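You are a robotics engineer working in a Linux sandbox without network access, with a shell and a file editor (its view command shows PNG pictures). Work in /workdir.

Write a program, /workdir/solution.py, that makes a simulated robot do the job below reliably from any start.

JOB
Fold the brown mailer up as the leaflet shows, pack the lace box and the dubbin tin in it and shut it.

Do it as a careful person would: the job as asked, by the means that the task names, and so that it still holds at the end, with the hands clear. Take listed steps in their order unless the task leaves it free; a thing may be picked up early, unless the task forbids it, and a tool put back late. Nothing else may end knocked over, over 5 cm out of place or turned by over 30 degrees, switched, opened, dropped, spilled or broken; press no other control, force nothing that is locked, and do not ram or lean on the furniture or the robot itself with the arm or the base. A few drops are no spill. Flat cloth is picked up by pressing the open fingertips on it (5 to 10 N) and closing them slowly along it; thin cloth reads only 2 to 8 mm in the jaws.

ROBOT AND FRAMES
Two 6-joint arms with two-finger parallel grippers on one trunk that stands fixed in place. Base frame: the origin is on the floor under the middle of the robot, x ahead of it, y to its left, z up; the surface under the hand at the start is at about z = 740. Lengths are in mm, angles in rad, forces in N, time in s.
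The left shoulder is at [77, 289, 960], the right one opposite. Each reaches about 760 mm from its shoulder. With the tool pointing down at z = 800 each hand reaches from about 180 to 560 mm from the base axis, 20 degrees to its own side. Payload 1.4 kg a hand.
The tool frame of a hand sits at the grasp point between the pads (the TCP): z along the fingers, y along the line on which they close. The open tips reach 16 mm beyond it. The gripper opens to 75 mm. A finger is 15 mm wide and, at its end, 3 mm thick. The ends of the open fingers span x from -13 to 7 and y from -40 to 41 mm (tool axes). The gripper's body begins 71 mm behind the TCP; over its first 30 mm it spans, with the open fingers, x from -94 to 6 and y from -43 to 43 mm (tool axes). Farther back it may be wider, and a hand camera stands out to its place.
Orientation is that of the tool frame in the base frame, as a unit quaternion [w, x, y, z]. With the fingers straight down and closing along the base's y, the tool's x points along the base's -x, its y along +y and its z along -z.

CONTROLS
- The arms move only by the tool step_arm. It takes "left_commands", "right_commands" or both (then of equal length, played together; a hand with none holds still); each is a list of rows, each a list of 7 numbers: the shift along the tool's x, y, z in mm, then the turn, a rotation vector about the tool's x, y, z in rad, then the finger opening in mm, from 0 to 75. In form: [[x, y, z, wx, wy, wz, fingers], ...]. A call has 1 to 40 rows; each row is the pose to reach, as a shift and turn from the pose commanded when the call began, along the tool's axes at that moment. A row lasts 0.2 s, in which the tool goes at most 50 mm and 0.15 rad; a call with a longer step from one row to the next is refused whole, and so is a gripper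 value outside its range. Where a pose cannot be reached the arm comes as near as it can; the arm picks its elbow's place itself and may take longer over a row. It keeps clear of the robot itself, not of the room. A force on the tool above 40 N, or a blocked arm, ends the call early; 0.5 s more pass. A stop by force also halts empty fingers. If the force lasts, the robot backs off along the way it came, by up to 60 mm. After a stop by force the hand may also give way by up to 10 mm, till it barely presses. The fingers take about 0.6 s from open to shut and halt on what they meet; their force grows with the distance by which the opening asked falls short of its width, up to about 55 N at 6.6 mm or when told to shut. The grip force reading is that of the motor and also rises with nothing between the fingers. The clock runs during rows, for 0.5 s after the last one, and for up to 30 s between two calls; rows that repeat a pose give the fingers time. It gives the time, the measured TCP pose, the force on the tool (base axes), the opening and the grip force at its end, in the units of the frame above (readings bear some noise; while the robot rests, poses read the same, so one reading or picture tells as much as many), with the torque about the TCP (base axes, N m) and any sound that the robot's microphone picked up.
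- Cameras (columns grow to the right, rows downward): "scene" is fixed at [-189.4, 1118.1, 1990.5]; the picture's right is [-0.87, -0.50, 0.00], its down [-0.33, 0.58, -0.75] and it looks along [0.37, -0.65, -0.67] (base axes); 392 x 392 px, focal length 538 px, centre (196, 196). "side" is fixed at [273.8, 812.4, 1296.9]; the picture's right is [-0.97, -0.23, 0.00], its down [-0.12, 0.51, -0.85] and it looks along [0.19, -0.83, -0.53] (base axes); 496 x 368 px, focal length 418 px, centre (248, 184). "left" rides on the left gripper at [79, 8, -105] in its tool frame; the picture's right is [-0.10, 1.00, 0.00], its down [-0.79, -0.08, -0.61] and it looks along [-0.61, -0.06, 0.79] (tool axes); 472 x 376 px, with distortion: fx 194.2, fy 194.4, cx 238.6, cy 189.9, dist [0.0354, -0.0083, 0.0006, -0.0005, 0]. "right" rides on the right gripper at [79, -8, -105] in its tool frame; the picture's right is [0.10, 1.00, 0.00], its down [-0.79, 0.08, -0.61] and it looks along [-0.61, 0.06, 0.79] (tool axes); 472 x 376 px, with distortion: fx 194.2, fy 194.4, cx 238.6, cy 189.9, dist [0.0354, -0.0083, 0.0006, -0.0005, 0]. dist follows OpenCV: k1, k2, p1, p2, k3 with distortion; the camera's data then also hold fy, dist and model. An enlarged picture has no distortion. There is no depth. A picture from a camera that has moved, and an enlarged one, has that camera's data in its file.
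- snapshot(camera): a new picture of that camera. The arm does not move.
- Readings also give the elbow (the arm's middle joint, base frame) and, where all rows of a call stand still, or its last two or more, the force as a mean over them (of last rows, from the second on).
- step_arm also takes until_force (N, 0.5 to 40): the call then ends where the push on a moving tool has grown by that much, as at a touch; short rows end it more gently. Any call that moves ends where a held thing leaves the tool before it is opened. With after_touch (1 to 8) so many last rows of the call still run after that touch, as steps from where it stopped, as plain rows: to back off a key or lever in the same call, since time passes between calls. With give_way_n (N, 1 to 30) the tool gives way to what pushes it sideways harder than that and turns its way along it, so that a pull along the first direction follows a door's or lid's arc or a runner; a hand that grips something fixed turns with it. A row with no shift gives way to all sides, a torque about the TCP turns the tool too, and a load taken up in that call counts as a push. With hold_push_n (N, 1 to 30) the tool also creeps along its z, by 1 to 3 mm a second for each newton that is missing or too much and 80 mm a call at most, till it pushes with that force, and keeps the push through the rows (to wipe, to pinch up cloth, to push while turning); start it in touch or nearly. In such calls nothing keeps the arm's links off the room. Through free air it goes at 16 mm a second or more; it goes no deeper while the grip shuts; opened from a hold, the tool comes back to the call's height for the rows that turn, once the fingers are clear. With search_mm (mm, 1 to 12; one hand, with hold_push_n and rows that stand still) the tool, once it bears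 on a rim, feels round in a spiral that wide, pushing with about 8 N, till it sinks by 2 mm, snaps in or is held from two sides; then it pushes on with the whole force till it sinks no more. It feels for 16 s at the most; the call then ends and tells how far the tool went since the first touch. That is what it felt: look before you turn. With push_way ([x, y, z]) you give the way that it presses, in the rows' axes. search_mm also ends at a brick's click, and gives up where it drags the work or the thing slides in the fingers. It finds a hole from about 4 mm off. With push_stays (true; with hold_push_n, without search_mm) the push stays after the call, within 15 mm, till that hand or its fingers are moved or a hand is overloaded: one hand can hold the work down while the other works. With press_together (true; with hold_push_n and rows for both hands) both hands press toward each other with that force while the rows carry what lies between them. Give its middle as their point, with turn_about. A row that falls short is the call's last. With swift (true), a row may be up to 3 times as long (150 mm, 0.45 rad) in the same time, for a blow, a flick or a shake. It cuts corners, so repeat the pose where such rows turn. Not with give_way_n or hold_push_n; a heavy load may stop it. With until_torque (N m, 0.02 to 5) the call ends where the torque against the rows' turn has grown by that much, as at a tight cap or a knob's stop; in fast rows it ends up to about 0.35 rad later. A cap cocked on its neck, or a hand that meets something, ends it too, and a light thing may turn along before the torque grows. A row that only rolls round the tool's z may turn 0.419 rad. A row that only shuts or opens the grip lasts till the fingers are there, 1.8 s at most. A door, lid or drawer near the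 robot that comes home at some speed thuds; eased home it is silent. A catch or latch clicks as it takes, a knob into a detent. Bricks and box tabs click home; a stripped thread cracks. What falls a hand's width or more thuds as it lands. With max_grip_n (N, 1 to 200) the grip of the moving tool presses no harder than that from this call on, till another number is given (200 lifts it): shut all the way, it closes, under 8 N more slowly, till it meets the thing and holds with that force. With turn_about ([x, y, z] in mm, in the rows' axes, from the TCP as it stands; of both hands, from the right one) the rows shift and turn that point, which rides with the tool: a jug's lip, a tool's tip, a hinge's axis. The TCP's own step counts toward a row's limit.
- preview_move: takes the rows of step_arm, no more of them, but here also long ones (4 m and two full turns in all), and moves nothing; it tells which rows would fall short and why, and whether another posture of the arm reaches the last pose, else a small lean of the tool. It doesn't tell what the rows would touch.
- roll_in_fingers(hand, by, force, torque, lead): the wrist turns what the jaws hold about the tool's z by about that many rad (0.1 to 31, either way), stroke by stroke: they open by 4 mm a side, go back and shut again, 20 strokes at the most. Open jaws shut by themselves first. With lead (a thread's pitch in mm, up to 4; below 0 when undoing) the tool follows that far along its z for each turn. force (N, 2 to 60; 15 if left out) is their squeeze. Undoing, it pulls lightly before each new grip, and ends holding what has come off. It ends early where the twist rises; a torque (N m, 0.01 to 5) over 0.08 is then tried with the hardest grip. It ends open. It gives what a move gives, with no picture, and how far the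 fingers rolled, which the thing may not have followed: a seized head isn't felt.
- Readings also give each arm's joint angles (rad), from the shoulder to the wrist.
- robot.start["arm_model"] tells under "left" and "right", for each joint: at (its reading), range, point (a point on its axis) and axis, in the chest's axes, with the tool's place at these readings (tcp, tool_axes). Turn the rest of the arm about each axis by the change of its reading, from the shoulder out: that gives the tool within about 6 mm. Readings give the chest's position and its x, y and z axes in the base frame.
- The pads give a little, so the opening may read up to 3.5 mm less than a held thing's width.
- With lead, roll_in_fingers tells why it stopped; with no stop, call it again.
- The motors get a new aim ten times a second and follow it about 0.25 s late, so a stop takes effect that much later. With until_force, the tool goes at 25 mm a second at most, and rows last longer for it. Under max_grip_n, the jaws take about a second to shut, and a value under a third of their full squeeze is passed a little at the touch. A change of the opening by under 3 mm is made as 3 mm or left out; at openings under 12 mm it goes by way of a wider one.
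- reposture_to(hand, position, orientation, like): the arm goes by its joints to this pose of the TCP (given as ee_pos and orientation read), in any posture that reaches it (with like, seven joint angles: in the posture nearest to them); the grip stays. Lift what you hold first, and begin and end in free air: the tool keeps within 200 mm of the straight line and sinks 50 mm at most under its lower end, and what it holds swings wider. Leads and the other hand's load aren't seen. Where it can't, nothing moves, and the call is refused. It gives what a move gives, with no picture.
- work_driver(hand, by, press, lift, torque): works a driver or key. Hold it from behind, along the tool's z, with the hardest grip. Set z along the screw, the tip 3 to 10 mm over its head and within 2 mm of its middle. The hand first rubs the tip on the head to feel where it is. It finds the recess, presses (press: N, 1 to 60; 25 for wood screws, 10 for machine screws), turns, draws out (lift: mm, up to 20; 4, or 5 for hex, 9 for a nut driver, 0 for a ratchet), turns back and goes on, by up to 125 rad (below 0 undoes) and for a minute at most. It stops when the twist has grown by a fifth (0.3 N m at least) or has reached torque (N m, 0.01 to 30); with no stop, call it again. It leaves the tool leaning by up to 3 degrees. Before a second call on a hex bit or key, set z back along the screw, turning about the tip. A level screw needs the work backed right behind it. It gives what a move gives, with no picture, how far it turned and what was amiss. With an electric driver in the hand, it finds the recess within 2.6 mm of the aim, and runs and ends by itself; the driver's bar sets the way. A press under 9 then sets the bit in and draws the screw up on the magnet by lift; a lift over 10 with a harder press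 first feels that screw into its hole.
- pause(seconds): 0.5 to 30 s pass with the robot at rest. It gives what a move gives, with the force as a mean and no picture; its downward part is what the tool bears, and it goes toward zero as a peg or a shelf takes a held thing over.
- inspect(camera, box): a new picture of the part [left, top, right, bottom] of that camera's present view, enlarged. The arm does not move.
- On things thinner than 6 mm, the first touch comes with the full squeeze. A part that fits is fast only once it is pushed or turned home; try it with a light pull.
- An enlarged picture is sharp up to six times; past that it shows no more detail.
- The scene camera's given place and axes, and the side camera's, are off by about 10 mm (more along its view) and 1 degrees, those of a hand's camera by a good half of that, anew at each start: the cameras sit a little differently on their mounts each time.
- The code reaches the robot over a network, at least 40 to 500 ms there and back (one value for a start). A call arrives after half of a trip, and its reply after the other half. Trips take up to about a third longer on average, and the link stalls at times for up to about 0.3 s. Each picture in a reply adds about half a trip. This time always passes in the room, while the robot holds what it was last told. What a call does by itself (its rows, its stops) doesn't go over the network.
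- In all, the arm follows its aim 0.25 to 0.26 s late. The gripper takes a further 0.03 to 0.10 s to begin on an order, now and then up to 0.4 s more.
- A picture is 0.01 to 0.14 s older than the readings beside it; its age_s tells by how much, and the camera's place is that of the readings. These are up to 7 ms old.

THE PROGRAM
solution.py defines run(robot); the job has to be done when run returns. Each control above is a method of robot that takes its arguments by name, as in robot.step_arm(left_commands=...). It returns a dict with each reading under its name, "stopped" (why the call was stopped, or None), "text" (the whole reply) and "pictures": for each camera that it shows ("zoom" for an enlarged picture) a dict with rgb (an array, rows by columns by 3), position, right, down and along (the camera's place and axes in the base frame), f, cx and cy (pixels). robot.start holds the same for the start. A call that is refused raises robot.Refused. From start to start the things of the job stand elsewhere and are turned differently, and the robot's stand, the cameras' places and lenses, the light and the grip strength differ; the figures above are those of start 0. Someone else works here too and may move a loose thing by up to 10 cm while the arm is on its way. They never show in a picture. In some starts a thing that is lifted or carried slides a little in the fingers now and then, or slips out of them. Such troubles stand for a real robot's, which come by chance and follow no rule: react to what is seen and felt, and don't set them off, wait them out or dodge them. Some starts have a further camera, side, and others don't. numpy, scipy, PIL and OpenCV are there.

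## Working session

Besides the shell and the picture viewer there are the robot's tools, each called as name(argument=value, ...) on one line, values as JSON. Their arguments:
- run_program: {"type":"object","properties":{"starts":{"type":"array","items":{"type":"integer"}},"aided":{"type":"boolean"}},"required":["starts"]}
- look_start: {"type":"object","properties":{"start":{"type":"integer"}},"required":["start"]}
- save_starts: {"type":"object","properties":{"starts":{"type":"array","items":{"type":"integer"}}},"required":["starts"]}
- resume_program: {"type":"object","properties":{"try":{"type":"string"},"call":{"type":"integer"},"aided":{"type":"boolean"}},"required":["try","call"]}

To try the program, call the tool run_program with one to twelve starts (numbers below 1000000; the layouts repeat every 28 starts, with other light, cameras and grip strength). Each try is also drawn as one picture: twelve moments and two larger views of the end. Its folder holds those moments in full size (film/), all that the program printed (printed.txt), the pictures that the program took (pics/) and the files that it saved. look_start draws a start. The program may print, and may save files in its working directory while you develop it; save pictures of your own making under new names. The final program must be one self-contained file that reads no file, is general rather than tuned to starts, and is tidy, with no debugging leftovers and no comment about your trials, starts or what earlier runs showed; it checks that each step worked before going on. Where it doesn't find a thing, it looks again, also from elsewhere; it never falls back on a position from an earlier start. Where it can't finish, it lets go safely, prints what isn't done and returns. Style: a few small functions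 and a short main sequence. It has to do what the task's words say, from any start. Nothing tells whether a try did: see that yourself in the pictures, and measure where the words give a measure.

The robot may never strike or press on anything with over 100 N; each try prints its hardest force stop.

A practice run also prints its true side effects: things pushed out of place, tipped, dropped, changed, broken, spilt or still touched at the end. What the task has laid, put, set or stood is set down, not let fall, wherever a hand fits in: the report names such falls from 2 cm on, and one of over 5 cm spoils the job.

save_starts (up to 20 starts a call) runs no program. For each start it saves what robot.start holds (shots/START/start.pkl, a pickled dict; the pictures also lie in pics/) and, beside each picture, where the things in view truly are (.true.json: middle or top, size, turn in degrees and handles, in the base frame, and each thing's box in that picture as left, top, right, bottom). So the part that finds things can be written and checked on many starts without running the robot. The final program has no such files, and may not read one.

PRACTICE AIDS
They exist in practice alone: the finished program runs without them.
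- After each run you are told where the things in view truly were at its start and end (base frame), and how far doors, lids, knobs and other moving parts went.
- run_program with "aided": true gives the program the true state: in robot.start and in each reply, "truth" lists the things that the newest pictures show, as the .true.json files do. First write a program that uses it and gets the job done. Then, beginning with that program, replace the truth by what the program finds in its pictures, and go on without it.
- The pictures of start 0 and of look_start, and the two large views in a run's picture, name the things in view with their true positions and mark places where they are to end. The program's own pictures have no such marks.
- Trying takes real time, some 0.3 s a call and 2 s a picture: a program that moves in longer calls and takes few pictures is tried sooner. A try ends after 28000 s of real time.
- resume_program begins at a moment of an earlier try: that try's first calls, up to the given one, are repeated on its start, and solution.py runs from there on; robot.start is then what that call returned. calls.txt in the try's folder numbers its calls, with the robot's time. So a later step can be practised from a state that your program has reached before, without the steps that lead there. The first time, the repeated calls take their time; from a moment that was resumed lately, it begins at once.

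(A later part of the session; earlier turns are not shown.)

```bash
cd /workdir; cat src/w_main.py src/b_arm.py
```

```text
# ---------------------------------------------------------------- the job

def make_room(bench):
    """laying the flat mailer out"""
    find_blank(bench)
    take_bearings(bench)
    for item in (LACE_BOX, TIN):
        clear_away(bench, item)
    find_blank(bench)
    lay_out(bench)
    take_bearings(bench)


def raise_front_and_back(bench):
    """raising the front and back walls"""
    h = bench.lid_hand
    for _ in tries(4, 'the back wall does not stay up'):
        if bench.angles.get('back', 0) < 15:
            crease_ends(bench, h, OTHER[h])
        if fold_back(bench, h):
            bench.angles.update({'back': 80, 'lid': -30, 'left back ear': -28, 'right back ear': -28})
        bench.survey({'back': 15, 'lid': 15, 'front': 6}, 260)
        if bench.angles['back'] > 62 and bench.angles['lid'] < -10:
            break
    for _ in tries(4, 'the front wall does not stay up'):
        if fold_front(bench, OTHER[h]):
            bench.angles.update({'front': 90, 'left front ear': -38, 'right front ear': -38})
        bench.measure(SIDE, {'front': 20, 'back': 6, 'lid': 6})
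        if bench.angles['front'] > 70:
            break
        bench.rise({h: 140})


def turn_ears_in(bench):
    """turning the ears in"""
    for h in SIDE:
        ears = [h + ' front ear', h + ' back ear']
        for _ in tries(3, f'the {h} ears do not stay in'):
            with pinned(bench, OTHER[h]):
                fold_ears(bench, h)
            bench.angles.update(dict.fromkeys(ears, 88))
            bench.survey({'front': 6, 'back': 6, 'lid': 6})
            if all(bench.shows(ear, -30, 0, 30) for ear in ears):
                break


def lock_sides(bench):
    """rolling and locking the side walls"""
    for h in ('right', 'left'):
        parts, before, curled = [f'{h} {part}' for part in ('outer', 'top', 'inner')], bench.clicks, False
        for k in tries(5, f'the {h} wall does not lock'):
            with pinned(bench, OTHER[h]):
                if not curled:
                    raise_flap(bench, h, h + ' inner', 165, 229, -16)
                if k > 0 or h == 'right':
                    square_walls(bench, h)
                (catch_side if curled else raise_side)(bench, h)
                curled = roll_side(bench, h) or curled
                log(bench, f'side {bench.clicks - before} clicks', h)  #dev
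            shape = (90, 90, 90) if bench.clicks > before else (50, 40, 65) if curled else (0, 0, 8)
            bench.angles.update(zip(parts, shape), front=90, back=89, lid=OPEN)
            bench.survey({'lid': 6, parts[0]: 20} if bench.clicks == before else {'lid': 6})
            if bench.clicks >= before + 2 and bench.shows(parts[0], 30, 50, 70):
                break


def crease_lid(bench):
    """folding the lid's wings and tuck"""
    for h, name, crease, rest, rivals in (('left', 'left wing', crease_wing, 92, (0, 10)), ('right', 'right wing', crease_wing, 92, (0, 10)),
                                          ('right', 'tuck', crease_tuck, 57, (10, 25, 35))):
        for _ in tries(4, f'the {name} does not stay folded'):
            with pinned(bench, OTHER[h], (15, -2), 10, 0):
                creased = crease(bench, h)
            bench.angles[name] = rest
            bench.survey({'lid': 6, 'tuck': 6})
            if bench.shows(name, *rivals) and creased:
                break


def pack_lace_box(bench):
    """packing the lace box"""
    pack(bench, LACE_BOX)


def pack_tin(bench):
    """packing the dubbin tin"""
    pack(bench, TIN)


def shut(bench):
    """shutting the lid"""
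    for _ in tries(5, 'the lid does not stay shut'):
        pin_wall(bench, 'left')
        if 35 < bench.angles['lid'] < 70:
            raise_lid(bench, 'right')
        if bench.angles['lid'] >= 70 or lower_lid(bench, 'right'):
            tuck_in(bench, 'right')
            bench.angles.update(lid=70, tuck=80)
        bench.move({'left': [bench.spot('left', p, (50, 5)) for p in ((95, -5, 63), (110, -5, 110))]})
        bench.survey({'lid': 25, 'tuck': 11})
        if bench.angles['lid'] > 84:
            return
        if bench.angles['lid'] < 13:
            square_wings(bench)
            bench.survey({'lid': 6})


STEPS = [make_room, raise_front_and_back, turn_ears_in, lock_sides, crease_lid, pack_lace_box, pack_tin, shut]


def stand_clear(bench):
    """Sets down what a hand still carries, lets go and lifts both hands off the work."""
    for h, arm in bench.arms.items():
        with suppress(Failed, bench.robot.Refused):
            if arm.gap == 0 and bench.gap(h) > 12:
                bench.move({h: above(bench.at(h), TABLE - bench.at(h)[2, 3])}, step=5, until_force=8)
            bench.move({h: bench.at(h)}, {h: min(bench.gap(h) + 14, 75)}, rest=3, max_grip_n=200)
            bench.rise({h: max(TABLE + 130 - bench.at(h)[2, 3], 20)})


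def run(robot):
    bench = Bench(robot)
    for k, step in enumerate(STEPS):
        try:
            step(bench)
        except Exception as trouble:
            stand_clear(bench)
            print(f'Stopped: {trouble}. Not done: {", ".join(left.__doc__ for left in STEPS[k:])}.')
            return
    print('The mailer is folded, packed and shut.')
# ---------------------------------------------------------------- arms

SIDE = {'left': 1, 'right': -1}
OTHER = {'left': 'right', 'right': 'left'}
Q_LOW = np.array([-2.58, -1.535, .035, -1.535, .035, -2.059])
Q_HIGH = np.array([3.02, 2.059, 3.054, 1.535, 3.106, 2.059])
MASSES = [(1, (0, 0, 132), 1.47), (2, (-54, 0, 121), .98), (3, (-54, 0, 58), .47), (4, (0, 0, 5), .4), (5, (0, 0, 60), .75)]
SOFTNESS = np.array([.0038, .004, .0035, .056, .05, .05])
FLEX = np.radians([.05, .05, .05, .4, .4, .4])
DOWN = np.diag([-1., 1, -1])
TIP = pose((0, 0, 16))
HULL = np.array([(x, s * y, z) for x, y, z in ((6, 62, -68), (-70, 62, -68), (-94, 43, -95), (125, 25, -135)) for s in (-1, 1)])


def joint_axes(s):
    return np.array([(0, 0, -s), (0, 1, 0), (0, 1, 0), (0, 1, 0), (-s, 0, 0), (0, 0, -s)], float)


def links(s, q):
    """The frames of the six links and of the TCP; s is 1 for the left arm and -1 for the right."""
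    places = [(60, 300 * s, 960), (20, 0, 0), (0, 0, 264), (-60, 0, 245), (0, 0, 74), (0, 0, 0)]
    T, out = np.eye(4), []
    for p, axis, angle in zip(places, joint_axes(s), q - [0, 0, 0, 0, np.pi / 2, 0]):
        T = T @ pose(p, rot(axis * angle))
        out.append(T)
    return out + [T @ pose((44, 0, 166.6))]


def solve_joints(s, T):
    """The joint angles for a TCP pose, and their margin in rad (negative where it is out of reach)."""
    R = T[:3, :3]
    w = T[:3, 3] - R @ [44, 0, 166.6] - [60, 300 * s, 960]
    azimuth = np.arctan2(w[1], w[0])
    Z = rot([0, 0, -azimuth])
    w, z = Z @ w, Z @ R[:, 2]
    pitch, yaw = np.arctan2(z[0], z[2]) % (2 * np.pi), np.arcsin(np.clip(z[1], -1, 1))
    r, u, fore = w[0] - 74 * np.sin(pitch) - 20, w[2] - 74 * np.cos(pitch), np.hypot(60, 245)
    c = (r * r + u * u - 264 ** 2 - fore ** 2) / (2 * 264 * fore)
    bend = np.arccos(np.clip(c, -1, 1))
    shoulder = np.arctan2(r, u) - np.arctan2(fore * np.sin(bend), 264 + fore * np.cos(bend))
    elbow = bend + np.arctan2(60, 245)
    M = (rot([0, pitch, 0]) @ rot([-yaw, 0, 0])).T @ Z @ R
    q = np.array([-s * azimuth, shoulder, elbow, pitch - shoulder - elbow, np.pi / 2 + s * yaw, -s * np.arctan2(M[1, 0], M[0, 0])])
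    return q, min((q - Q_LOW).min(), (Q_HIGH - q).min(), bend - .3 if c < 1 else .7 - c)


def gravity_torque(s, q):
    L = links(s, q)
    weights = np.array([[*apply(L[k], p), 1] for k, p, _ in MASSES]) * np.array([[m] for *_, m in MASSES])
    beyond = np.cumsum(weights[::-1], 0)[::-1]
    torque = np.zeros(6)
    for j in range(1, 5):
        x, y, _ = beyond[j - 1, :3] - beyond[j - 1, 3] * L[j][:3, 3]
        torque[j] = L[j][:3, :3] @ joint_axes(s)[j] @ [-y, x, 0] * 9.81e-3
    return torque


class Arm:
    """One arm with its errors: joint zeros (6), camera mount (6), foot (3) and sag (2)."""
    SPREAD = np.array([2.] * 6 + [4, 6, 7, 1.5, 1.5, 2.] + [3, 6, 1.5] + [.02, .2])

    def __init__(self, name, start):
        self.name, self.s, self.errors = name, SIDE[name], np.zeros(17)
        self.given_mount = inv(self.read(start)) @ camera_pose(start['pictures'][name])
        self.command, self.gap, self.adrift = self.read(start), 75, False

    def read(self, reply):
        w, x, y, z = reply[self.name + '_orientation']
        return pose(reply[self.name + '_ee_pos'], Rotation.from_quat([x, y, z, w]).as_matrix())

    def joints(self, reply):
        return np.delete(np.array(reply[self.name + '_joint angles'], float), 2)

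    def bend(self, q, e):
        give = np.repeat([.05 + e[15], .5 + e[16]], 3)
        return np.radians(e[:6] + give * gravity_torque(self.s, q))

    def true(self, q, e=None):
        """Where the fingertips really are at these joint readings."""
        e = self.errors if e is None else e
        return pose(e[12:15]) @ links(self.s, q + self.bend(q, e))[-1] @ TIP

    def mount(self, e=None):
        """The camera in the fingertip frame."""
        return inv(TIP) @ self.given_mount @ twist((self.errors if e is None else e)[6:12])

    def solve(self, T):
        """The joint readings that put the fingertips at T, and their margin."""
        q, margin = solve_joints(self.s, pose(-self.errors[12:15]) @ T @ inv(TIP))
        q = q - self.bend(q, self.errors)
        return q, min(margin, (q - Q_LOW).min(), (Q_HIGH - q).min())

    def aim(self, T):
        """The command that puts the fingertips at T; at the edge of the arm's reach the hand is tipped a little."""
        for tip in sorted(range(-12, 13), key=abs):
            q, margin = self.solve(pose(T[:3, 3], ry(tip) @ T[:3, :3]))
            if margin > 0:
                if tip: print('   tipped', tip, np.round(T[:3, 3]))  #dev
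                return links(self.s, q)[-1]
        print('unreachable', np.round(T[:3, 3]), np.round(q * 10, 1))  #dev
        raise Failed(f'the {self.name} hand cannot reach its work')

    def ease(self, T):
        """The margin of the joints at T; negative also where the hand would meet the robot's platform."""
        q, margin = self.solve(T)
        P = apply(links(self.s, q)[-1] @ TIP, HULL)
        return -1 if ((P[:, 0] < 160) & (P[:, 2] < 880)).any() else margin

    def torques(self, q, force, point=(0, 0, 0)):
        L = links(self.s, q)
        tip = apply(L[-1] @ TIP, point)
        return np.array([L[j][:3, :3] @ axis @ np.cross(tip - L[j][:3, 3], force) for j, axis in enumerate(joint_axes(self.s))]) / 1000

    def pressing(self, T, force, point=(0, 0, 0)):
        """The pose to ask for so that the soft arm, with its fingertips at T, presses with this force at a point of them."""
        q = self.solve(T)[0]
        return self.true(q + SOFTNESS * self.torques(q, force, point))

    def target(self):
        return self.true(solve_joints(self.s, self.command)[0])

    def swing(self, A, B):
        """A path from A to B that is straight in the joints."""
        a, b = self.solve(A)[0], self.solve(B)[0]
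        return [self.true(a + (b - a) * t) for t in np.linspace(0, 1, int(abs(a - b).max() / .1) + 2)[1:-1]] + [B]


def spaced(A, path, step, turn):
    out = []
    for B in path:
        n = int(max(norm(B[:3, 3] - A[:3, 3]) / step, norm(rotvec(A[:3, :3].T @ B[:3, :3])) / turn) - 1e-6) + 1
        out += [between(A, B, (k + 1) / n) for k in range(n)]
        A = B
    return out


class Rig:
    """Both arms, moved by the true poses of their fingertips."""

    def __init__(self, robot):
        self.robot, self.reply, self.clicks = robot, robot.start, 0
        self.arms = {h: Arm(h, robot.start) for h in SIDE}
        self.gains = {camera: balance(picture) for camera, picture in robot.start['pictures'].items()}

    def at(self, h):
        arm, q = self.arms[h], self.arms[h].joints(self.reply)
        return arm.true(q + FLEX * arm.torques(q, self.force(h)))

    def gap(self, h):
        return self.reply[h + '_finger_gap']

    def force(self, h):
        return np.array(self.reply[h + '_contact_force'])

    def move(self, paths, gaps=None, step=30, turn=.12, rest=0, **options):
        """Plays paths (hand: pose or list of poses) together; returns why the robot stopped, if it did."""
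        rows = {}
        for h in {**paths, **(gaps or {})}:
            arm, path = self.arms[h], paths.get(h)
            arm.gap = (gaps or {}).get(h, arm.gap)
            path = [] if path is None else spaced(arm.target(), path if isinstance(path, list) else [path], step, turn)
            rows[h] = spaced(arm.command, map(arm.aim, path), 49.5, .149) or [arm.command]
        n = max(map(len, rows.values())) + rest
        return self.follow({h: (r + r[-1:] * n)[:n] for h, r in rows.items()}, options)

    def follow(self, rows, options, again=2):
        """A stop slackens a hand that is holding still; it presses anew, and the rows go on if the stop was its own."""
        idle = {h: arm.command for h, arm in self.arms.items() if h not in rows}
        stop, rest = self.play({h: r[:40] for h, r in rows.items()}, options), {h: r[40:] for h, r in rows.items()}
        if self.reply['stopped'] and idle:
            self.play({h: [between(self.arms[h].command, T, t) for t in (.3, .6, .8, .95)] for h, T in idle.items()}, {})
            cause = re.search(r'row (\d+) \((left|right)', stop)
            if again and cause and cause[2] in idle:
                rest = {h: spaced(self.arms[h].command, r[min(int(cause[1]), len(r)) - 1:], 45, .14) for h, r in rows.items()}
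                return self.follow(rest, options, again - 1)
        return stop or (self.follow(rest, options, again) if any(rest.values()) else None)

    def play(self, rows, options):
        commands = {}
        for h, path in rows.items():
            steps = [inv(self.arms[h].command) @ T for T in path]
            commands[h + '_commands'] = [np.r_[T[:3, 3], rotvec(T[:3, :3]), self.arms[h].gap].tolist() for T in steps]
        self.reply = self.robot.step_arm(**commands, **options)
        self.clicks += str(self.reply.get('heard')).count('click')
        short = {key.split()[0]: text for key, text in self.reply.items() if 'out of reach' in key}
        last = min([int(re.search(r'\d+', text)[0]) for text in short.values()], default=0)
        for h, arm in self.arms.items():
            if self.reply['stopped']:
                arm.command, arm.adrift = arm.read(self.reply), False
            elif h in short:
                arm.command, arm.adrift = arm.aim(arm.pressing(self.at(h), -self.force(h))), True
            elif h in rows:
                arm.command = rows[h][last - 1]
        return self.reply['stopped'] or short

    def resettle(self, h):
        """After a row that fell short, the commanded pose is known only roughly; this sets it anew."""
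        arm = self.arms[h]
        x, y, z, w = Rotation.from_matrix(arm.command[:3, :3]).as_quat()
        with suppress(self.robot.Refused):
            self.reply, arm.adrift = self.robot.reposture_to(hand=h, position=arm.command[:3, 3].tolist(), orientation=[w, x, y, z]), False

    def look(self, camera):
        """A new picture; that of a hand's camera carries the arm's joint readings."""
        picture = dict(self.robot.snapshot(camera=camera)['pictures'][camera])
        picture['rgb'] = (picture['rgb'] * self.gains[camera]).astype(np.float32)
        if camera in SIDE:
            picture.update(hand=camera, joints=self.arms[camera].joints(self.reply))
        return picture

    def eye(self, picture, e=None):
        """Where the camera of this picture really was."""
        if 'hand' not in picture:
            return camera_pose(picture)
        arm = self.arms[picture['hand']]
        return arm.true(picture['joints'], e) @ arm.mount(e)
```

```bash
cd /workdir; cat src/e_see.py src/d_card.py src/dev.py src/x_all.py src/x_res.py; cat sides.py; cat b.sh p.sh fin.sh; ls runs 2>/dev/null | tail -30; ls
```

```text
# ---------------------------------------------------------------- seeing the part-folded mailer

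def counterclockwise(polygon):
    P = np.array(polygon, float)
    return P if cv2.contourArea(P.astype(np.float32), True) > 0 else P[::-1]


RIMS = {name: rim(counterclockwise(panel[3])) for name, panel in PANELS.items()}
CORNERS = {name: np.array([(x, y, z) for x, y in panel[3] for z in (0, -CARD)]) for name, panel in PANELS.items()}


def cardness(c):
    """1 for the pixels that show card, -1 for the table and the light background, 0 for the rest, such as the hands."""
    if 'card' not in c:
        hue, red, _ = shades(c)
        c['card'] = (hue > .02).astype(np.float32) - ((hue < -.05) | (hue < .012) & (red > 95))
    return c['card']


def covered(c, X, angles):
    """The pixels that the mailer would cover, X being its frame as seen from the camera."""
    mask = np.zeros(c['rgb'].shape[:2], np.uint8)
    for name in PANELS:
        P = apply(X @ folded(name, angles), np.vstack([CORNERS[name], RIMS[name][0][::6]]))
        P = P[P[:, 2] > 15]
        if len(P) > 2:
            cv2.fillConvexPoly(mask, cv2.convexHull((pixels(c, P) * 8).astype(np.int32)), 1, shift=3)
    return mask


def silhouette(c, X, angles, reach, near):
    """For each panel, the rim points that stand against the table, and where the picture shows them."""
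    mask, out = covered(c, X, angles), {}
    tint = cv2.GaussianBlur(c['rgb'][..., 0].astype(np.float32) - c['rgb'][..., 1], (0, 0), .7)
    for name, (P, N) in RIMS.items():
        Y, along = X @ folded(name, angles), np.cross([0, 0, 1], N)
        u, n, _, _ = across(c, Y, P, along, N, reach)
        P = P - np.outer(((pixels(c, apply(Y, P - [0, 0, CARD])) - u) * n).sum(1) > 0, [0, 0, CARD])
        u, n, s, lines = across(c, Y, P, along, N, reach)
        card, t = sample(cardness(c), lines), sample(tint, lines)
        offset, height = peak(np.where((card[:, 4:-12] > .5) & (card[:, 13:-3] < -.5), t[:, 7:-9] - t[:, 9:-7], 0), s)
        ok = (height > 4) & (apply(Y, P)[:, 2] > 40) & (norm(apply(Y, P), axis=1) < near) & (sample(mask.astype(np.float32), u + 2.5 * n) < .5)
        if ok.any():
            out[name] = P[ok], (u + n * offset[:, None])[ok], n[ok]
    return out


def likeness(views, M, angles):
    """Card that the model covers, less twice the background that it covers; also the background's share."""
    seen = np.concatenate([cardness(c)[covered(c, inv(E) @ M, angles) > 0] for c, E in views])
    card, ground = (seen > 0).sum(), (seen < 0).sum()
    return card - 2 * ground, (ground + 1) / (card + ground + 1)


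def best_angle(views, M, angles, name, span):
    """The angle within the span of its supposed one at which this panel best matches the views."""
    guess = angles.get(name, 0)
    return max(guess + np.linspace(-span, span, 21), key=lambda a: likeness(views, M, {**angles, name: a})[0] - abs(a - guess))


def relocate(views, M, angles):
    """The place around M at which the mailer best matches the views."""
    x, moves = np.array([*M[:2, 3], heading(M)]), np.vstack([np.zeros(3), np.diag([1, 1, .4]), -np.diag([1, 1, .4])])
    for step in np.repeat([40, 20, 10, 5], 4):
        x = max(x + step * moves, key=lambda x: likeness(views, on_table(x), angles)[0])
    return on_table(x)


def fit_mailer(views, M, angles, doubt, near=600):
    """Refines the mailer's place and the crease angles named in doubt (name: degrees) from views (picture, camera)."""
    angles, names = dict(angles), list(doubt)
    for name in [name for name in names if doubt[name] > 10] * 2:
        angles[name] = best_angle(views, M, angles, name, 2 * doubt[name])
    x0 = np.r_[M[:2, 3], heading(M), [angles.get(name, 0) for name in names]]
    x, spread = x0, np.r_[10, 10, 5, [doubt[name] for name in names]]

    def misses(x, edges, scale):
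        now = {**angles, **dict(zip(names, x[3:]))}
        off = [edge_misses(c, inv(E) @ on_table(x) @ folded(name, now), e) for (c, E), own in zip(views, edges) for name, e in own.items()]
        return np.concatenate([(x - x0) / spread] + [np.sign(r) * scale * np.sqrt(np.log1p((r / scale) ** 2)) for r in off])

    for reach in (16, 10, 6, 4, 3):
        edges = [silhouette(c, inv(E) @ on_table(x), {**angles, **dict(zip(names, x[3:]))}, reach, near) for c, E in views]
        fit = least_squares(misses, x, args=(edges, max(1, reach / 4)), bounds=(x0 - 3 * spread, x0 + 3 * spread), ftol=1e-3)
        x = fit.x
    return on_table(x), {**angles, **dict(zip(names, x[3:]))}


CELL = 4.
GRID = np.stack(np.meshgrid(np.arange(80., 880, CELL), np.arange(-660., 760, CELL), indexing='ij'), -1)


def from_above(c, E, image, z=TABLE):
    """An image of this picture laid out on the grid of the table; zero where it doesn't show."""
    P = apply(inv(E), np.dstack([GRID, np.full(GRID.shape[:2], z)]))
    return np.nan_to_num(sample(image.astype(np.float32), pixels(c, P))) * (P[..., 2] > 40)


def search_blank(views, turns=range(-180, 180, 4)):
    """The place at which the flat blank's shape best matches the views, and the share of it that agrees."""
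    seen = np.clip(sum(from_above(c, E, 1. * (shades(c)[0] > .02) - (shades(c)[0] < -.05)) for c, E in views), -1, 1)
    seen, best = cv2.copyMakeBorder(seen.astype(np.float32), 82, 82, 82, 82, cv2.BORDER_CONSTANT), (0, None)
    for turn in turns:
        shape = np.zeros((165, 165), np.uint8)
        cv2.fillPoly(shape, [np.int32((OUTLINE @ rz(turn)[:2, :2].T / CELL + 82)[:, ::-1] * 8)], 1, shift=3)
        shape = 2. * shape - cv2.dilate(shape, np.ones((13, 13)))
        score = cv2.matchTemplate(seen, shape.astype(np.float32), cv2.TM_CCORR) / abs(shape).sum()
        if score.max() > best[0]:
            best = score.max(), on_table([*GRID.reshape(-1, 2)[score.argmax()], turn])
    return best[1], best[0]


def free_stretch(views):
    """The x of the table's near edge and of the white leaflet's foot."""
    teal = sum(from_above(c, E, shades(c)[0] < -.06) for c, E in views)
    white = sum(from_above(c, E, (c['rgb'].min(2) > 125) & (abs(shades(c)[2]) < .03)) for c, E in views)
    middle = abs(GRID[..., 1]) < 300
    leaflet = ((white > teal + .5) & middle & (GRID[..., 0] > 520)).sum(1) > 6
    return GRID[((teal > .5) & middle).sum(1) > 25, 0, 0].min(initial=300), GRID[leaflet, 0, 0].min(initial=800)


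# ---------------------------------------------------------------- seeing the things to pack

def prism(outline, height):
    return np.array([(x, y, z) for x, y in outline for z in (0, height)], float)


LACE_BOX = dict(name='lace box', hand='right', width=40, squeeze=10, turns=(0, 180), tint=(-1, -.17), waits=(360, -455),
                way=[28], y=-4, room=((-27, -52), (82, 58)), corners=prism([(x, y) for x in (-47.5, 47.5) for y in (-20, 20)], 17))
TIN = dict(name='dubbin tin', hand='left', width=52, squeeze=18, turns=range(0, 360, 30), tint=(.03, 1), waits=(380, 455),
           way=[57, 46], y=1, room=((-82, -52), (82, 58)), corners=prism([(26 * np.cos(a), 26 * np.sin(a)) for a in np.radians(range(0, 360, 15))], 18))


def on_plane(c, E, u, z):
    """Where the rays through these pixels meet the level z."""
    K = np.array([[c['f'], 0, c['cx'] - .5], [0, c.get('fy', c['f']), c['cy'] - .5], [0, 0, 1]])
    flat = cv2.undistortPoints(u[:, None].astype(float), K, np.array(c.get('dist', np.zeros(5)), float))[:, 0]
    rays = np.c_[flat, np.ones(len(u))] @ E[:3, :3].T
    return E[:3, 3] + rays * ((z - E[2, 3]) / np.minimum(rays[:, 2], -.05))[:, None]


def fit_item(c, E, item, blob, z):
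    """The pose in which the item's outline fits this blob of pixels, and the share of that outline's area that the blob fills."""
    def outline(x):
        u = pixels(c, apply(inv(E) @ pose((*x[:2], z), rz(x[2])), item['corners']))
        return u[cv2.convexHull(u.astype(np.float32), returnPoints=False)[:, 0]]

    def misses(x):
        a = outline(x)
        d = np.roll(a, -1, 0) - a
        out = np.c_[d[:, 1], -d[:, 0]] / (norm(d, axis=1)[:, None] + 1e-9)
        return np.r_[((edge[:, None] - a) * out).sum(2).max(1) + .5, (x - first) / 30]

    hue, _, blue = (sample(m, blob + 4 * (blob - blob.mean(0)) / (norm(blob - blob.mean(0), axis=1)[:, None] + 1e-9)) for m in shades(c))
    edge = blob[(hue < -.06) | (blue < -.06) & (blue > -.17)]
    (x, y), sides, turn = cv2.minAreaRect(on_plane(c, E, blob, z + 9)[:, :2].astype(np.float32))
    first = np.array([x, y, turn + 90 * (sides[0] < sides[1])])
    fit = least_squares(misses, first, loss='cauchy', max_nfev=30)
    share = cv2.contourArea(cv2.convexHull(blob.astype(np.float32))) / (cv2.contourArea(outline(fit.x).astype(np.float32)) + 1)
    sound = len(edge) > len(blob) / 3 and np.median(abs(fit.fun)) < 3 and share < 1.4
    return pose((*fit.x[:2], z), rz(0 if item is TIN else fit.x[2])), share * sound


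def see_item(c, E, item, z=TABLE, least=.5):
    """The item's pose, if the picture shows enough of it; z is the level of its foot."""
    blue = shades(c)[2]
    mask = cv2.medianBlur(np.uint8((blue > item['tint'][0]) & (blue < item['tint'][1])), 3)
    blobs = cv2.findContours(cv2.morphologyEx(mask, cv2.MORPH_CLOSE, np.ones((5, 5))), cv2.RETR_EXTERNAL, cv2.CHAIN_APPROX_NONE)[0]
    fits = [fit_item(c, E, item, blob[:, 0] * 1., z) for blob in sorted(blobs, key=len)[-6:] if len(blob) > 30]
    fits = [(X, share) for X, share in fits if share > least and 100 < X[0, 3] < 800 and abs(X[1, 3]) < 740]
    return max(fits, key=lambda fit: fit[1])[0] if fits else None


# ---------------------------------------------------------------- the mailer's panels

def panels():
    """Each panel's parent, a point of its crease, its way outward and its outline, all on the flat blank."""
    def whole(half):
        return half + [(-x, y) for x, y in half[::-1]]

    out = {'floor': (None, (0, 0), (0, 1), whole([(98, -59), (98, 59)])),
           'front': ('floor', (0, -59), (0, -1), whole([(10.5, -121.7), (95, -121.7), (95, -59)])),
           'back': ('floor', (0, 59), (0, 1), whole([(95, 59), (95, 122)])),
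           'lid': ('back', (0, 122), (0, 1), whole([(87.5, 122), (87.5, 236.4)])),
           'tuck': ('lid', (0, 236.4), (0, 1), whole([(82, 236.4), (82, 275), (76, 289), (63, 293.5)]))}
    ear = [(95, 62), (146, 62), (150, 66), (150, 103.5), (125, 118), (95, 120)]
    for h, s in SIDE.items():
        for name, parent, shape in (
                ('outer', 'floor', [(98.3, -60.3), (161.3, -60.3), (161.3, 60.3), (98.3, 60.3)]),
                ('top', h + ' outer', [(161.3, -56.8), (168.1, -56.8), (168.1, 56.8), (161.3, 56.8)]),
                ('inner', h + ' top', [(168.1, -56.5), (229, -53.8), (229, 53.8), (168.1, 56.5)]),
                ('front ear', 'front', [(x, -y) for x, y in ear[::-1]]), ('back ear', 'back', ear),
                ('wing', 'lid', [(87.3, 123), (101, 128.5), (113, 137.5), (128, 153.5), (141, 173), (141, 212), (87.3, 229)])):
            out[f'{h} {name}'] = (parent, (-s * shape[0][0], 0), (-s, 0), [(-s * x, y) for x, y in shape])
    return out


PANELS = panels()


def folded(name, angles):
    """The move that takes a panel from the flat blank to its place at these crease angles."""
    parent, point, way, _ = PANELS[name]
    if parent is None:
        return np.eye(4)
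    crease = pose((*point, -CARD / 2))
    turn = rot(np.radians(angles.get(name, 0.)) * np.array([way[1], -way[0], 0]))
    return folded(parent, angles) @ crease @ pose(R=turn) @ inv(crease)


import pickle, os, time
np.set_printoptions(precision=1, suppress=True, linewidth=200)
LOG = []
import builtins, io
OUT = io.StringIO()
def print(*a, **k): builtins.print(*a, **k, file=OUT)
job = run
class Spy:
    def __init__(s, robot): s.robot = robot; s.start = robot.start; s.Refused = robot.Refused; s.truth = {}; s.fresh = {}; s.n = 0
    def __getattr__(s, name):
        def f(**kw):
            r = getattr(s.robot, name)(**kw); s.n += 1
            if r.get('truth'): s.fresh = {t['name'].replace('brown mailer ', ''): t for t in r['truth']}; s.truth.update(s.fresh)
            if r.get('stopped') and 'until_force' not in kw: print('STOP', s.n, r['stopped'])
            for l in r['text'].split('\n'):
                if any(k in l for k in ('sound', 'short', 'heard')): print('  #', s.n, l[:230])
            LOG.append(dict(n=s.n, name=name, r={k: v for k, v in r.items() if k not in ('text', 'pictures')}))
            return r
        return f
_play = Rig.play
def play(self, rows, options):
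    r = _play(self, rows, options); LOG[-1]['cmd'] = {h: a.command.copy() for h, a in self.arms.items()}; LOG[-1]['gap'] = {h: a.gap for h, a in self.arms.items()}; LOG[-1]['M'] = getattr(self, 'M', None); LOG[-1]['angles'] = dict(self.angles); return r
Rig.play = play
def tipview(rig, h, w=45):
    return rig.robot.inspect(camera=h, box=[238 - int(w * 1.25), 170 - w, 238 + int(w * 1.25), 170 + w])['pictures']['zoom']
def short(n): return ''.join(w[0] for w in n.split())
def angles(rig):
    T = getattr(rig.robot, 'fresh', {}); m = T.get('brown mailer', {})
    return f"M{m.get('centre')},{m.get('yaw')},t{m.get('tilt')} " + ' '.join(f"{short(n)}={t['now']:.0f}" for n, t in sorted(T.items(), key=lambda v: short(v[0])) if 'now' in t and abs(t['now']) > .5)
def show(rig, tag='', M=None, hands=SIDE):
    I = inv(M) if M is not None else np.eye(4); o = []
    for h in hands:
        T = rig.at(h); C = rig.arms[h].target()
        o.append(f"{h[0]} p{(I@T)[:3,3]} e{I[:3,:3]@(T-C)[:3,3]} F{I[:3,:3]@rig.force(h)} g{rig.reply[h+'_finger_gap']}")
    print(f"{tag} #{rig.robot.n}", ' | '.join(o))
def zoom(rig, cam, P, rad):
    c = FIXED[cam]
    u = pixels(c, apply(inv(camera_pose(c)), P)); w = rad * c['f'] / norm(P - c['position']); H, W = c['rgb'].shape[:2]
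    box = [int(np.clip(v, 0, m)) for v, m in zip([u[0] - w * W / H, u[1] - w, u[0] + w * W / H, u[1] + w], (W, H, W, H))]
    return rig.robot.inspect(camera=cam, box=box)['pictures']['zoom']
def peek(rig, M, tag='', cam='side', rad=150, at=(0, 0, 40)):
    zoom(rig, cam, apply(M, at), rad); print(tag, f'#{rig.robot.n}', angles(rig))
def true_M(robot):
    m = [t for t in robot.start['truth'] if t['name'] == 'brown mailer'][0]
    return on_table([*m['centre'][:2], m['yaw']])
def save(rig, **kw):
    pickle.dump(dict(log=LOG, arms={h: dict(vars(a)) for h, a in rig.arms.items()}, fixed=FIXED, gains=rig.gains, room=(rig.near, rig.far), **kw), open('log.pkl', 'wb'))
import signal, hashlib, traceback
def _dog(*a): raise RuntimeError('watchdog')
def key(robot): return hashlib.md5(repr([robot.start['left_ee_pos'], robot.start['right_ee_pos'], robot.start['pictures']['scene']['position']]).encode()).hexdigest()[:8]
FIXED = {}
def run(robot):
    try: signal.signal(signal.SIGVTALRM, _dog); signal.setitimer(signal.ITIMER_VIRTUAL, 900)
    except Exception as e: print('no watchdog', e)
    G = {}; FIXED.update({c: v for c, v in robot.start.get('pictures', {}).items() if c in ('scene', 'side')})
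    try: main(Spy(robot), G)
    except Exception: print('\n'.join(l for l in traceback.format_exc().split('\n') if 'File' in l or l[:1] != ' ')[-500:])
    if 'rig' in G: save(G['rig'], M=G.get('M'))
    open('out.txt', 'w').write(OUT.getvalue()); builtins.print('\n'.join(l[:150] for l in OUT.getvalue().split('\n')[-4:]))
def resume(robot, G, run, n):
    import glob
    d = pickle.load(open(glob.glob(f'/workdir/runs/{run}*')[0] + '/log.pkl', 'rb')); e = [e for e in d['log'] if 'cmd' in e and e['n'] <= n][-1]
    rig = G['rig'] = Bench.__new__(Bench); rig.robot = robot; rig.reply = e['r']; rig.arms = {}; robot.n = n; LOG.extend(v for v in d['log'] if v['n'] <= n)
    for h in SIDE:
        a = rig.arms[h] = Arm.__new__(Arm); vars(a).update(d['arms'][h]); a.command = e['cmd'][h]; a.gap = e.get('gap', {h: a.gap})[h]; a.adrift = False
    rig.gains = d.get('gains') or {k: np.ones(3) for k in ('left', 'right', 'scene', 'side')}; rig.near, rig.far = d.get('room', (250, 740)); rig.series = [[]]
    FIXED.update(d.get('fixed') or pickle.load(open('/workdir/shots/0/start.pkl', 'rb'))['pictures']); M = G['M'] = rig.M = d['M'] if e.get('M') is None else e['M']
    rig.angles = dict(e.get('angles', {})); rig.clicks = 0
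    return rig, M
_look = Rig.look
def look(self, cam):
    c = _look(self, cam); LOG[-1].update(pic={k: (np.clip(v, 0, 255).astype(np.uint8) if k == 'rgb' else v) for k, v in c.items() if k != 'shades'}, eye=self.eye(c), M=self.M, angles=dict(self.angles)); return c
Rig.look = look
def rep(rig, tag, h, pad=0, look=True):
    if look: rig.look(h)
    print(tag, f'#{rig.robot.n}', rig.where(h, pad), 'F', rig.push(h), angles(rig) if look else '')
def seen(rig, hands, doubt=None, near=600):
    t = time.process_time(); s = rig.measure(hands, doubt, near)
    print(f'  seen #{rig.robot.n}', rig.M[:2, 3], f'{heading(rig.M):.1f} s={s:.1f}', {short(k): round(v) for k, v in rig.angles.items()}, f'{time.process_time()-t:.1f}s', '| true', angles(rig))
L, R = 'left', 'right'
def park(b, hands=SIDE, x=150): b.travel({h: b.spot(h, (x, -30, 130), (15,)) for h in hands})
PEEK = [0]
def note(b, tag, h=None, pad=0):
    if PEEK[0]:
        zoom(b, 'side' if 'side' in FIXED else 'scene', apply(b.M, (0, 10, 60)), PEEK[0])
    print(tag, f'#{b.robot.n}', *((b.where(h, pad), 'F', b.push(h), f"g{b.reply[h + '_finger_gap']:.0f}") if h else ()), angles(b) if hasattr(b.robot, 'fresh') else '')

def log(b, tag, h=None, pad=0):
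    print(tag, f'#{b.robot.n}', *((b.where(h, pad), 'F', b.push(h), f"g{b.reply[h + '_finger_gap']:.0f}") if h else ()), angles(b))
def things(b):
    T = b.robot.truth; m = T.get('brown mailer')
    if not m: return ''
    I = inv(on_table([*m['centre'][:2], m['yaw']]))
    return ' '.join(f"{n[:3]}{T[n]['centre']},{T[n]['yaw']},t{T[n]['tilt']} inM{apply(I, T[n]['centre'])}" for n in ('lace box', 'dubbin tin') if n in b.robot.fresh)
_measure = Bench.measure
def measure(self, hands, doubt=None, near=600):
    v = _measure(self, hands, doubt, near)
    print(f'  seen #{self.robot.n}', self.M[:2, 3], f'{heading(self.M):.1f}', {short(k): round(self.angles[k]) for k in doubt or {}}, '| true', angles(self)); return v
Bench.measure = measure
def seen(rig, *a): return rig.measure(*a)
def main(robot, G):
    b = G['rig'] = Bench(robot)
    for step in STEPS:
        print('==', step.__name__, robot.n, round(b.reply['time']), f'cpu {time.process_time():.0f}'); step(b)
    print('END', robot.n, round(b.reply['time']), things(b))
def again(b):
    b.survey({'lid': 25, 'tuck': 11})
    square_wings(b); b.survey({'lid': 6}); shut(b)
CASES = [('078_start33', 876, again)]
def main(robot, G):
    for run, n, fn in CASES:
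        d = pickle.load(open(f'/workdir/runs/{run}/log.pkl', 'rb'))
        ts = [e['r']['time'] for e in d['log'] if e['n'] <= n and 'time' in e['r']]
        if abs(ts[-1] - robot.start.get('time', 0)) < 60:
            b, M = resume(robot, G, run, n)
            fn(b); print('END', things(b)); return
    print('no case', robot.start.get('time'))
import re,sys,glob
for d in sorted(glob.glob('runs/065_*')+glob.glob('runs/071_*')+[x for a in sys.argv[1:] for x in glob.glob('runs/'+a+'_*')]):
    if sys.argv[1:] and not any(a in d for a in sys.argv[1:]): continue
    try: L=open(d+'/out.txt').read().split('\n')
    except: continue
    on=False; cur=''; n=0
    for l in L:
        if l.startswith('== '): on='lock_sides' in l
        if not on: continue
        s=l.strip()
        g=lambda k:(re.search(r'\b'+k+r'=(-?\d+)',l) or [0,'.'])[1]
        if s.startswith('arc'):
            v=[float(x) for x in re.findall(r'-?\d+\.?\d*',s)]
            import math
            cur+=f' a{v[0]:.0f}:{math.degrees(math.atan2(v[3]+4,v[1]-165)):.0f}/{math.hypot(v[3]+4,v[1]-165):.0f}'
        elif s.startswith('seen') and '{}' not in s:
            k='r' if "'ri'" in s else 'l'
            cur+=' seen'+re.search(r"i': (-?\d+)",s)[1]+f"(t{g(k+'iw')})"
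        elif s.startswith('side up'): cur+=f" up[{g(k+'iw')},{g(k+'wt')},{g(k+'ow')}]"
        elif s.startswith('jaw 70 19'): cur+=f" roll[{g(k+'iw')},{g(k+'wt')}]"
        elif s.startswith('pinched') and ' g8' in s or s.startswith('pinched') and ' g9' in s: cur+=f" p{g(k+'wt')}"
        elif s.startswith('side ') and 'clicks' in s:
            n+=1
            if n<3: print(d[5:].replace('start',''),k,cur,s[5:7])
            cur=''
#!/bin/bash
cd /workdir; cat src/[a-w]_*.py src/dev.py $(for a in "$@"; do echo src/$a.py; done) > solution.py; python3 -m py_compile solution.py
#!/bin/bash
d=$(ls -d /workdir/runs/* | tail -1); [ -n "$1" ] && d=$(ls -d /workdir/runs/$1 /workdir/runs/$1* 2>/dev/null | head -1)
sed -E 's/ [lr][bf]e=(89|90)//g; s/ [lr]iw=8[45]//g; s/ [lr]ow=90//g; s/ [lr]wt=9[45]//g; s/ [fb]w=90//g; s/.[a-z]+.: (90|89),? ?//g; s/, 741.0//; s/\.0([],])/\1/g; s/,t0//; s/  +/ /g' $([ -f $d/out.txt ] && echo $d/out.txt || echo $d/printed.txt) | cut -c1-200
#!/bin/bash
cd /workdir; python3 - <<'P'
import glob, re
s = '\n\n\n'.join(open(f).read().strip('\n') for f in sorted(glob.glob('src/[a-w]_*.py')))
s = '\n'.join(l for l in s.split('\n') if not l.endswith('#dev')) + '\n'
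open('solution.py', 'w').write(s)
P
python3 -m py_compile solution.py; grep -nE '\b(log|note|things)\(|#dev|open\(' solution.py; grep -c 'print(' solution.py; python3 -m pyflakes solution.py 2>/dev/null; wc solution.py
074_start14
075_start14
076_start25
076_start28
076_start29
076_start30
076_start31
076_start33
076_start38
076_start42
076_start43
076_start44
076_start45
076_start50
077_start33
078_start33
079_start33
080_start33
081_start100
081_start101
081_start102
081_start103
081_start104
081_start105
081_start106
081_start107
081_start108
081_start109
081_start110
081_start111
__pycache__
b.sh
cache
cal2.pkl
cal41.pkl
clear.py
dev
dry.py
fin.sh
geo.py
hist.py
jumps.py
kit.py
last.py
lg.py
mont.py
old
ov.py
p.sh
path.py
pics
runs
shots
shots.py
sides.py
solution.py
src
start0
surveys.py
t.py
t1.py
t2.py
t3.py
t4.py
t5.py
t6.py
t7.py
tucks.py
v
wing.py
```

```bash
cd /workdir; python3 sides.py 076 071; grep -h STOP runs/076_*/out.txt runs/071_*/out.txt | sed -E 's/STOP [0-9]+//' | sed -E 's/[0-9.]+ N/N/; s/row [0-9]+/row/' | cut -c1-110 | sort | uniq -c | sort -rn | head -20
```

```text
071_10 r  a18:16/64 a36:32/65 a54:71/48 seen19(t16) up[26,11,63] roll[57,99] p72 2 
071_10 l  a18:17/65 a36:32/65 a54:50/65 seen14(t14) up[24,7,64] roll[58,98] p69 2 
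071_10 r  a18:16/64 a36:32/65 a54:71/48 seen19(t16) up[26,11,63] roll[57,99] p72 2 
071_10 l  a18:17/65 a36:32/65 a54:50/65 seen14(t14) up[24,7,64] roll[58,98] p69 2 
071_11 r  a18:17/64 a36:33/65 a54:48/66 seen11(t13) up[23,7,65] roll[56,98] p69 2 
071_11 l  a18:17/64 a36:48/47 seen16(t10) up[17,11,65] roll[59,98] p70 2 
071_11 r  a18:17/64 a36:33/65 a54:48/66 seen11(t13) up[23,7,65] roll[56,98] p69 2 
071_11 l  a18:17/64 a36:48/47 seen16(t10) up[17,11,65] roll[59,98] p70 2 
071_12 r  a18:17/63 a36:32/64 a54:62/51 seen19(t20) up[34,8,61] roll[57,98] p70 2 
071_12 l  a18:18/62 a36:35/63 a54:49/64 seen11(t12) up[22,7,66] roll[56,99] p70 2 
071_12 r  a18:17/63 a36:32/64 a54:62/51 seen19(t20) up[34,8,61] roll[57,98] p70 2 
071_12 l  a18:18/62 a36:35/63 a54:49/64 seen11(t12) up[22,7,66] roll[56,99] p70 2 
071_13 r  a18:16/63 a36:31/65 a54:49/65 seen11(t14) up[24,7,65] roll[57,99] p70 2 
071_13 l  a18:18/64 a36:34/65 a54:67/50 seen19(t17) up[29,9,63] roll[57,98] p70 2 
071_13 r  a18:16/63 a36:31/65 a54:49/65 seen11(t14) up[24,7,65] roll[57,99] p70 2 
071_13 l  a18:18/64 a36:34/65 a54:67/50 seen19(t17) up[29,9,63] roll[57,98] p70 2 
071_14 r  a18:16/63 a36:32/63 a54:65/51 seen26(t24) up[42,10,57] roll[140,12] p56 0 
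071_14 r  roll[109,43] p57 0 
071_14 r  a18:16/63 a36:32/63 a54:65/51 seen26(t24) up[42,10,57] roll[140,12] p56 0 
071_14 r  roll[109,43] p57 0 
071_18 r  a18:16/64 a36:32/64 a54:48/64 seen9(t12) a18:34/46 seen14(t14) up[22,7,66] roll[59,98] p73 2 
071_18 l  a18:17/64 a36:46/50 seen14(t10) up[17,11,67] roll[56,99] p73 2 
071_18 r  a18:16/64 a36:32/64 a54:48/64 seen9(t12) a18:34/46 seen14(t14) up[22,7,66] roll[59,98] p73 2 
071_18 l  a18:17/64 a36:46/50 seen14(t10) up[17,11,67] roll[56,99] p73 2 
071_19 r  a18:19/62 a36:35/63 a54:51/64 seen12(t14) up[24,7,65] roll[56,98] p71 2 
071_19 l  a18:18/64 a36:33/65 a54:49/66 seen10(t12) a18:31/51 seen14(t14) up[22,7,65] roll[55,98] p69 2 
071_19 r  a18:19/62 a36:35/63 a54:51/64 seen12(t14) up[24,7,65] roll[56,98] p71 2 
071_19 l  a18:18/64 a36:33/65 a54:49/66 seen10(t12) a18:31/51 seen14(t14) up[22,7,65] roll[55,98] p69 2 
071_20 r  a18:17/63 a36:32/63 a54:66/49 seen16(t15) up[25,9,63] roll[58,98] p70 2 
071_20 l  a18:17/65 a36:32/65 a54:48/66 seen10(t11) a18:34/48 seen15(t13) up[20,7,66] roll[58,99] p70 2 
071_20 r  a18:17/63 a36:32/63 a54:66/49 seen16(t15) up[25,9,63] roll[58,98] p70 2 
071_20 l  a18:17/65 a36:32/65 a54:48/66 seen10(t11) a18:34/48 seen15(t13) up[20,7,66] roll[58,99] p70 2 
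071_23 r  a18:18/64 a36:33/65 a54:49/65 seen10(t12) a18:32/47 seen16(t14) up[22,7,66] roll[57,98] p73 2 
071_23 l  a18:16/64 a36:32/64 a54:69/48 seen22(t12) up[20,11,64] roll[58,99] p70 2 
071_23 r  a18:18/64 a36:33/65 a54:49/65 seen10(t12) a18:32/47 seen16(t14) up[22,7,66] roll[57,98] p73 2 
071_23 l  a18:16/64 a36:32/64 a54:69/48 seen22(t12) up[20,11,64] roll[58,99] p70 2 
071_4 r  a18:17/64 a36:50/44 seen14(t8) up[13,14,66] roll[56,99] p69 2 
071_4 l  a18:17/63 a36:33/64 a54:50/65 seen10(t13) a18:33/47 seen15(t15) up[24,7,64] roll[56,98] p76 2 
071_4 r  a18:17/64 a36:50/44 seen14(t8) up[13,14,66] roll[56,99] p69 2 
071_4 l  a18:17/63 a36:33/64 a54:50/65 seen10(t13) a18:33/47 seen15(t15) up[24,7,64] roll[56,98] p76 2 
071_6 r  a18:17/64 a36:38/55 a54:72/48 seen20(t12) up[20,18,62] roll[55,98] p70 2 
071_6 l  a18:17/65 a36:33/66 a54:48/66 seen12(t12) up[22,7,66] roll[60,98] p70 2 
071_6 r  a18:17/64 a36:38/55 a54:72/48 seen20(t12) up[20,18,62] roll[55,98] p70 2 
071_6 l  a18:17/65 a36:33/66 a54:48/66 seen12(t12) up[22,7,66] roll[60,98] p70 2 
071_7 r  a18:15/63 a36:32/65 a54:46/65 seen7(t10) a18:31/48 seen12(t12) up[19,7,67] roll[55,99] p69 2 
071_7 l  a18:15/65 a36:30/65 a54:62/52 seen27(t23) up[40,10,58] roll[55,98] p70 2 
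071_7 r  a18:15/63 a36:32/65 a54:46/65 seen7(t10) a18:31/48 seen12(t12) up[19,7,67] roll[55,99] p69 2 
071_7 l  a18:15/65 a36:30/65 a54:62/52 seen27(t23) up[40,10,58] roll[55,98] p70 2 
076_25 r  a18:16/64 a36:31/64 a54:48/65 seen10(t13) a18:32/45 seen14(t14) up[19,5,64] roll[58,98] p74 2 
076_25 l  a18:18/65 a36:34/65 a54:68/52 seen18(t17) up[24,7,64] roll[56,99] p71 2 
076_28 r  a18:17/64 a36:32/65 a54:68/49 seen18(t17) up[23,8,63] roll[58,98] p74 2 
076_28 l  a18:17/63 a36:33/64 a54:66/49 seen19(t16) up[22,6,63] roll[57,98] p69 2 
076_29 r  a18:16/64 a36:33/65 a54:68/49 seen18(t17) up[21,6,62] roll[56,99] p69 2 
076_29 l  a18:18/65 a36:33/66 a54:47/66 seen12(t12) up[18,5,63] roll[58,99] p77 2 
076_30 r  a18:17/63 a36:33/64 a54:50/65 seen11(t13) up[20,6,65] roll[57,98] p70 2 
076_30 l  a18:17/64 a36:32/65 a54:48/66 seen12(t12) up[18,5,64] roll[57,99] p70 2 
076_31 r  a18:17/63 a36:33/64 a54:48/65 seen11(t13) up[19,5,64] roll[58,98] p70 2 
076_31 l  a18:19/64 a36:33/65 a54:65/53 seen27(t22) up[32,9,60] roll[55,98] p73 2 
076_33 r  a18:16/60 a36:34/61 a54:65/50 seen16(t16) up[22,6,65] roll[54,99] p70 2 
076_33 l  a18:16/64 a36:32/65 a54:48/65 seen13(t12) up[18,5,61] roll[60,99] p70 2 
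076_38 r  a18:16/63 a36:32/64 a54:71/49 seen19(t18) up[25,7,63] roll[56,98] p76 2 
076_38 l  a18:17/64 a36:34/66 a54:72/49 seen23(t17) up[23,9,62] roll[59,98] p71 2 
076_42 r  a18:17/63 a36:32/64 a54:66/50 seen17(t19) up[26,5,64] roll[55,98] p69 2 
076_42 l  a18:18/65 a36:34/65 a54:50/66 seen12(t13) up[20,5,63] roll[56,99] p70 2 
076_43 r  a18:16/62 a36:37/56 a54:69/48 seen17(t13) up[19,10,63] roll[60,98] p74 2 
076_43 l  a18:17/65 a36:32/66 a54:69/48 seen18(t15) up[21,9,63] roll[59,98] p70 2 
076_44 r  a18:15/65 a36:31/66 a54:69/49 seen17(t12) up[16,9,64] roll[55,99] p69 2 
076_44 l  a18:18/64 a36:33/65 a54:62/51 seen17(t14) up[19,9,63] roll[56,99] p69 2 
076_45 r  a18:13/61 a36:30/62 a54:73/44 seen28(t25) up[31,5,67] roll[55,98] p72 2 
076_45 l  a18:16/64 a36:31/65 a54:47/65 seen10(t12) a18:31/47 seen13(t13) up[17,5,64] roll[58,98] p74 2 
076_50 r  a18:16/63 a36:32/64 a54:64/49 seen19(t19) up[27,6,61] roll[60,98] p75 2 
076_50 l  a18:19/63 a36:36/64 a54:52/65 seen12(t14) up[20,5,64] roll[55,99] p70 2 
     10  stopped in row (right hand): the held thing left the tool; the commanded pose is now the measured one
      6  stopped in row (right hand): the force on the tool passed its limit at N (the readings are from after the sto
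      3  stopped in row (left hand): the held thing left the tool; the commanded pose is now the measured one
      3  stopped in row (left hand): the force on the tool passed its limit at N (the readings are from after the stop
```

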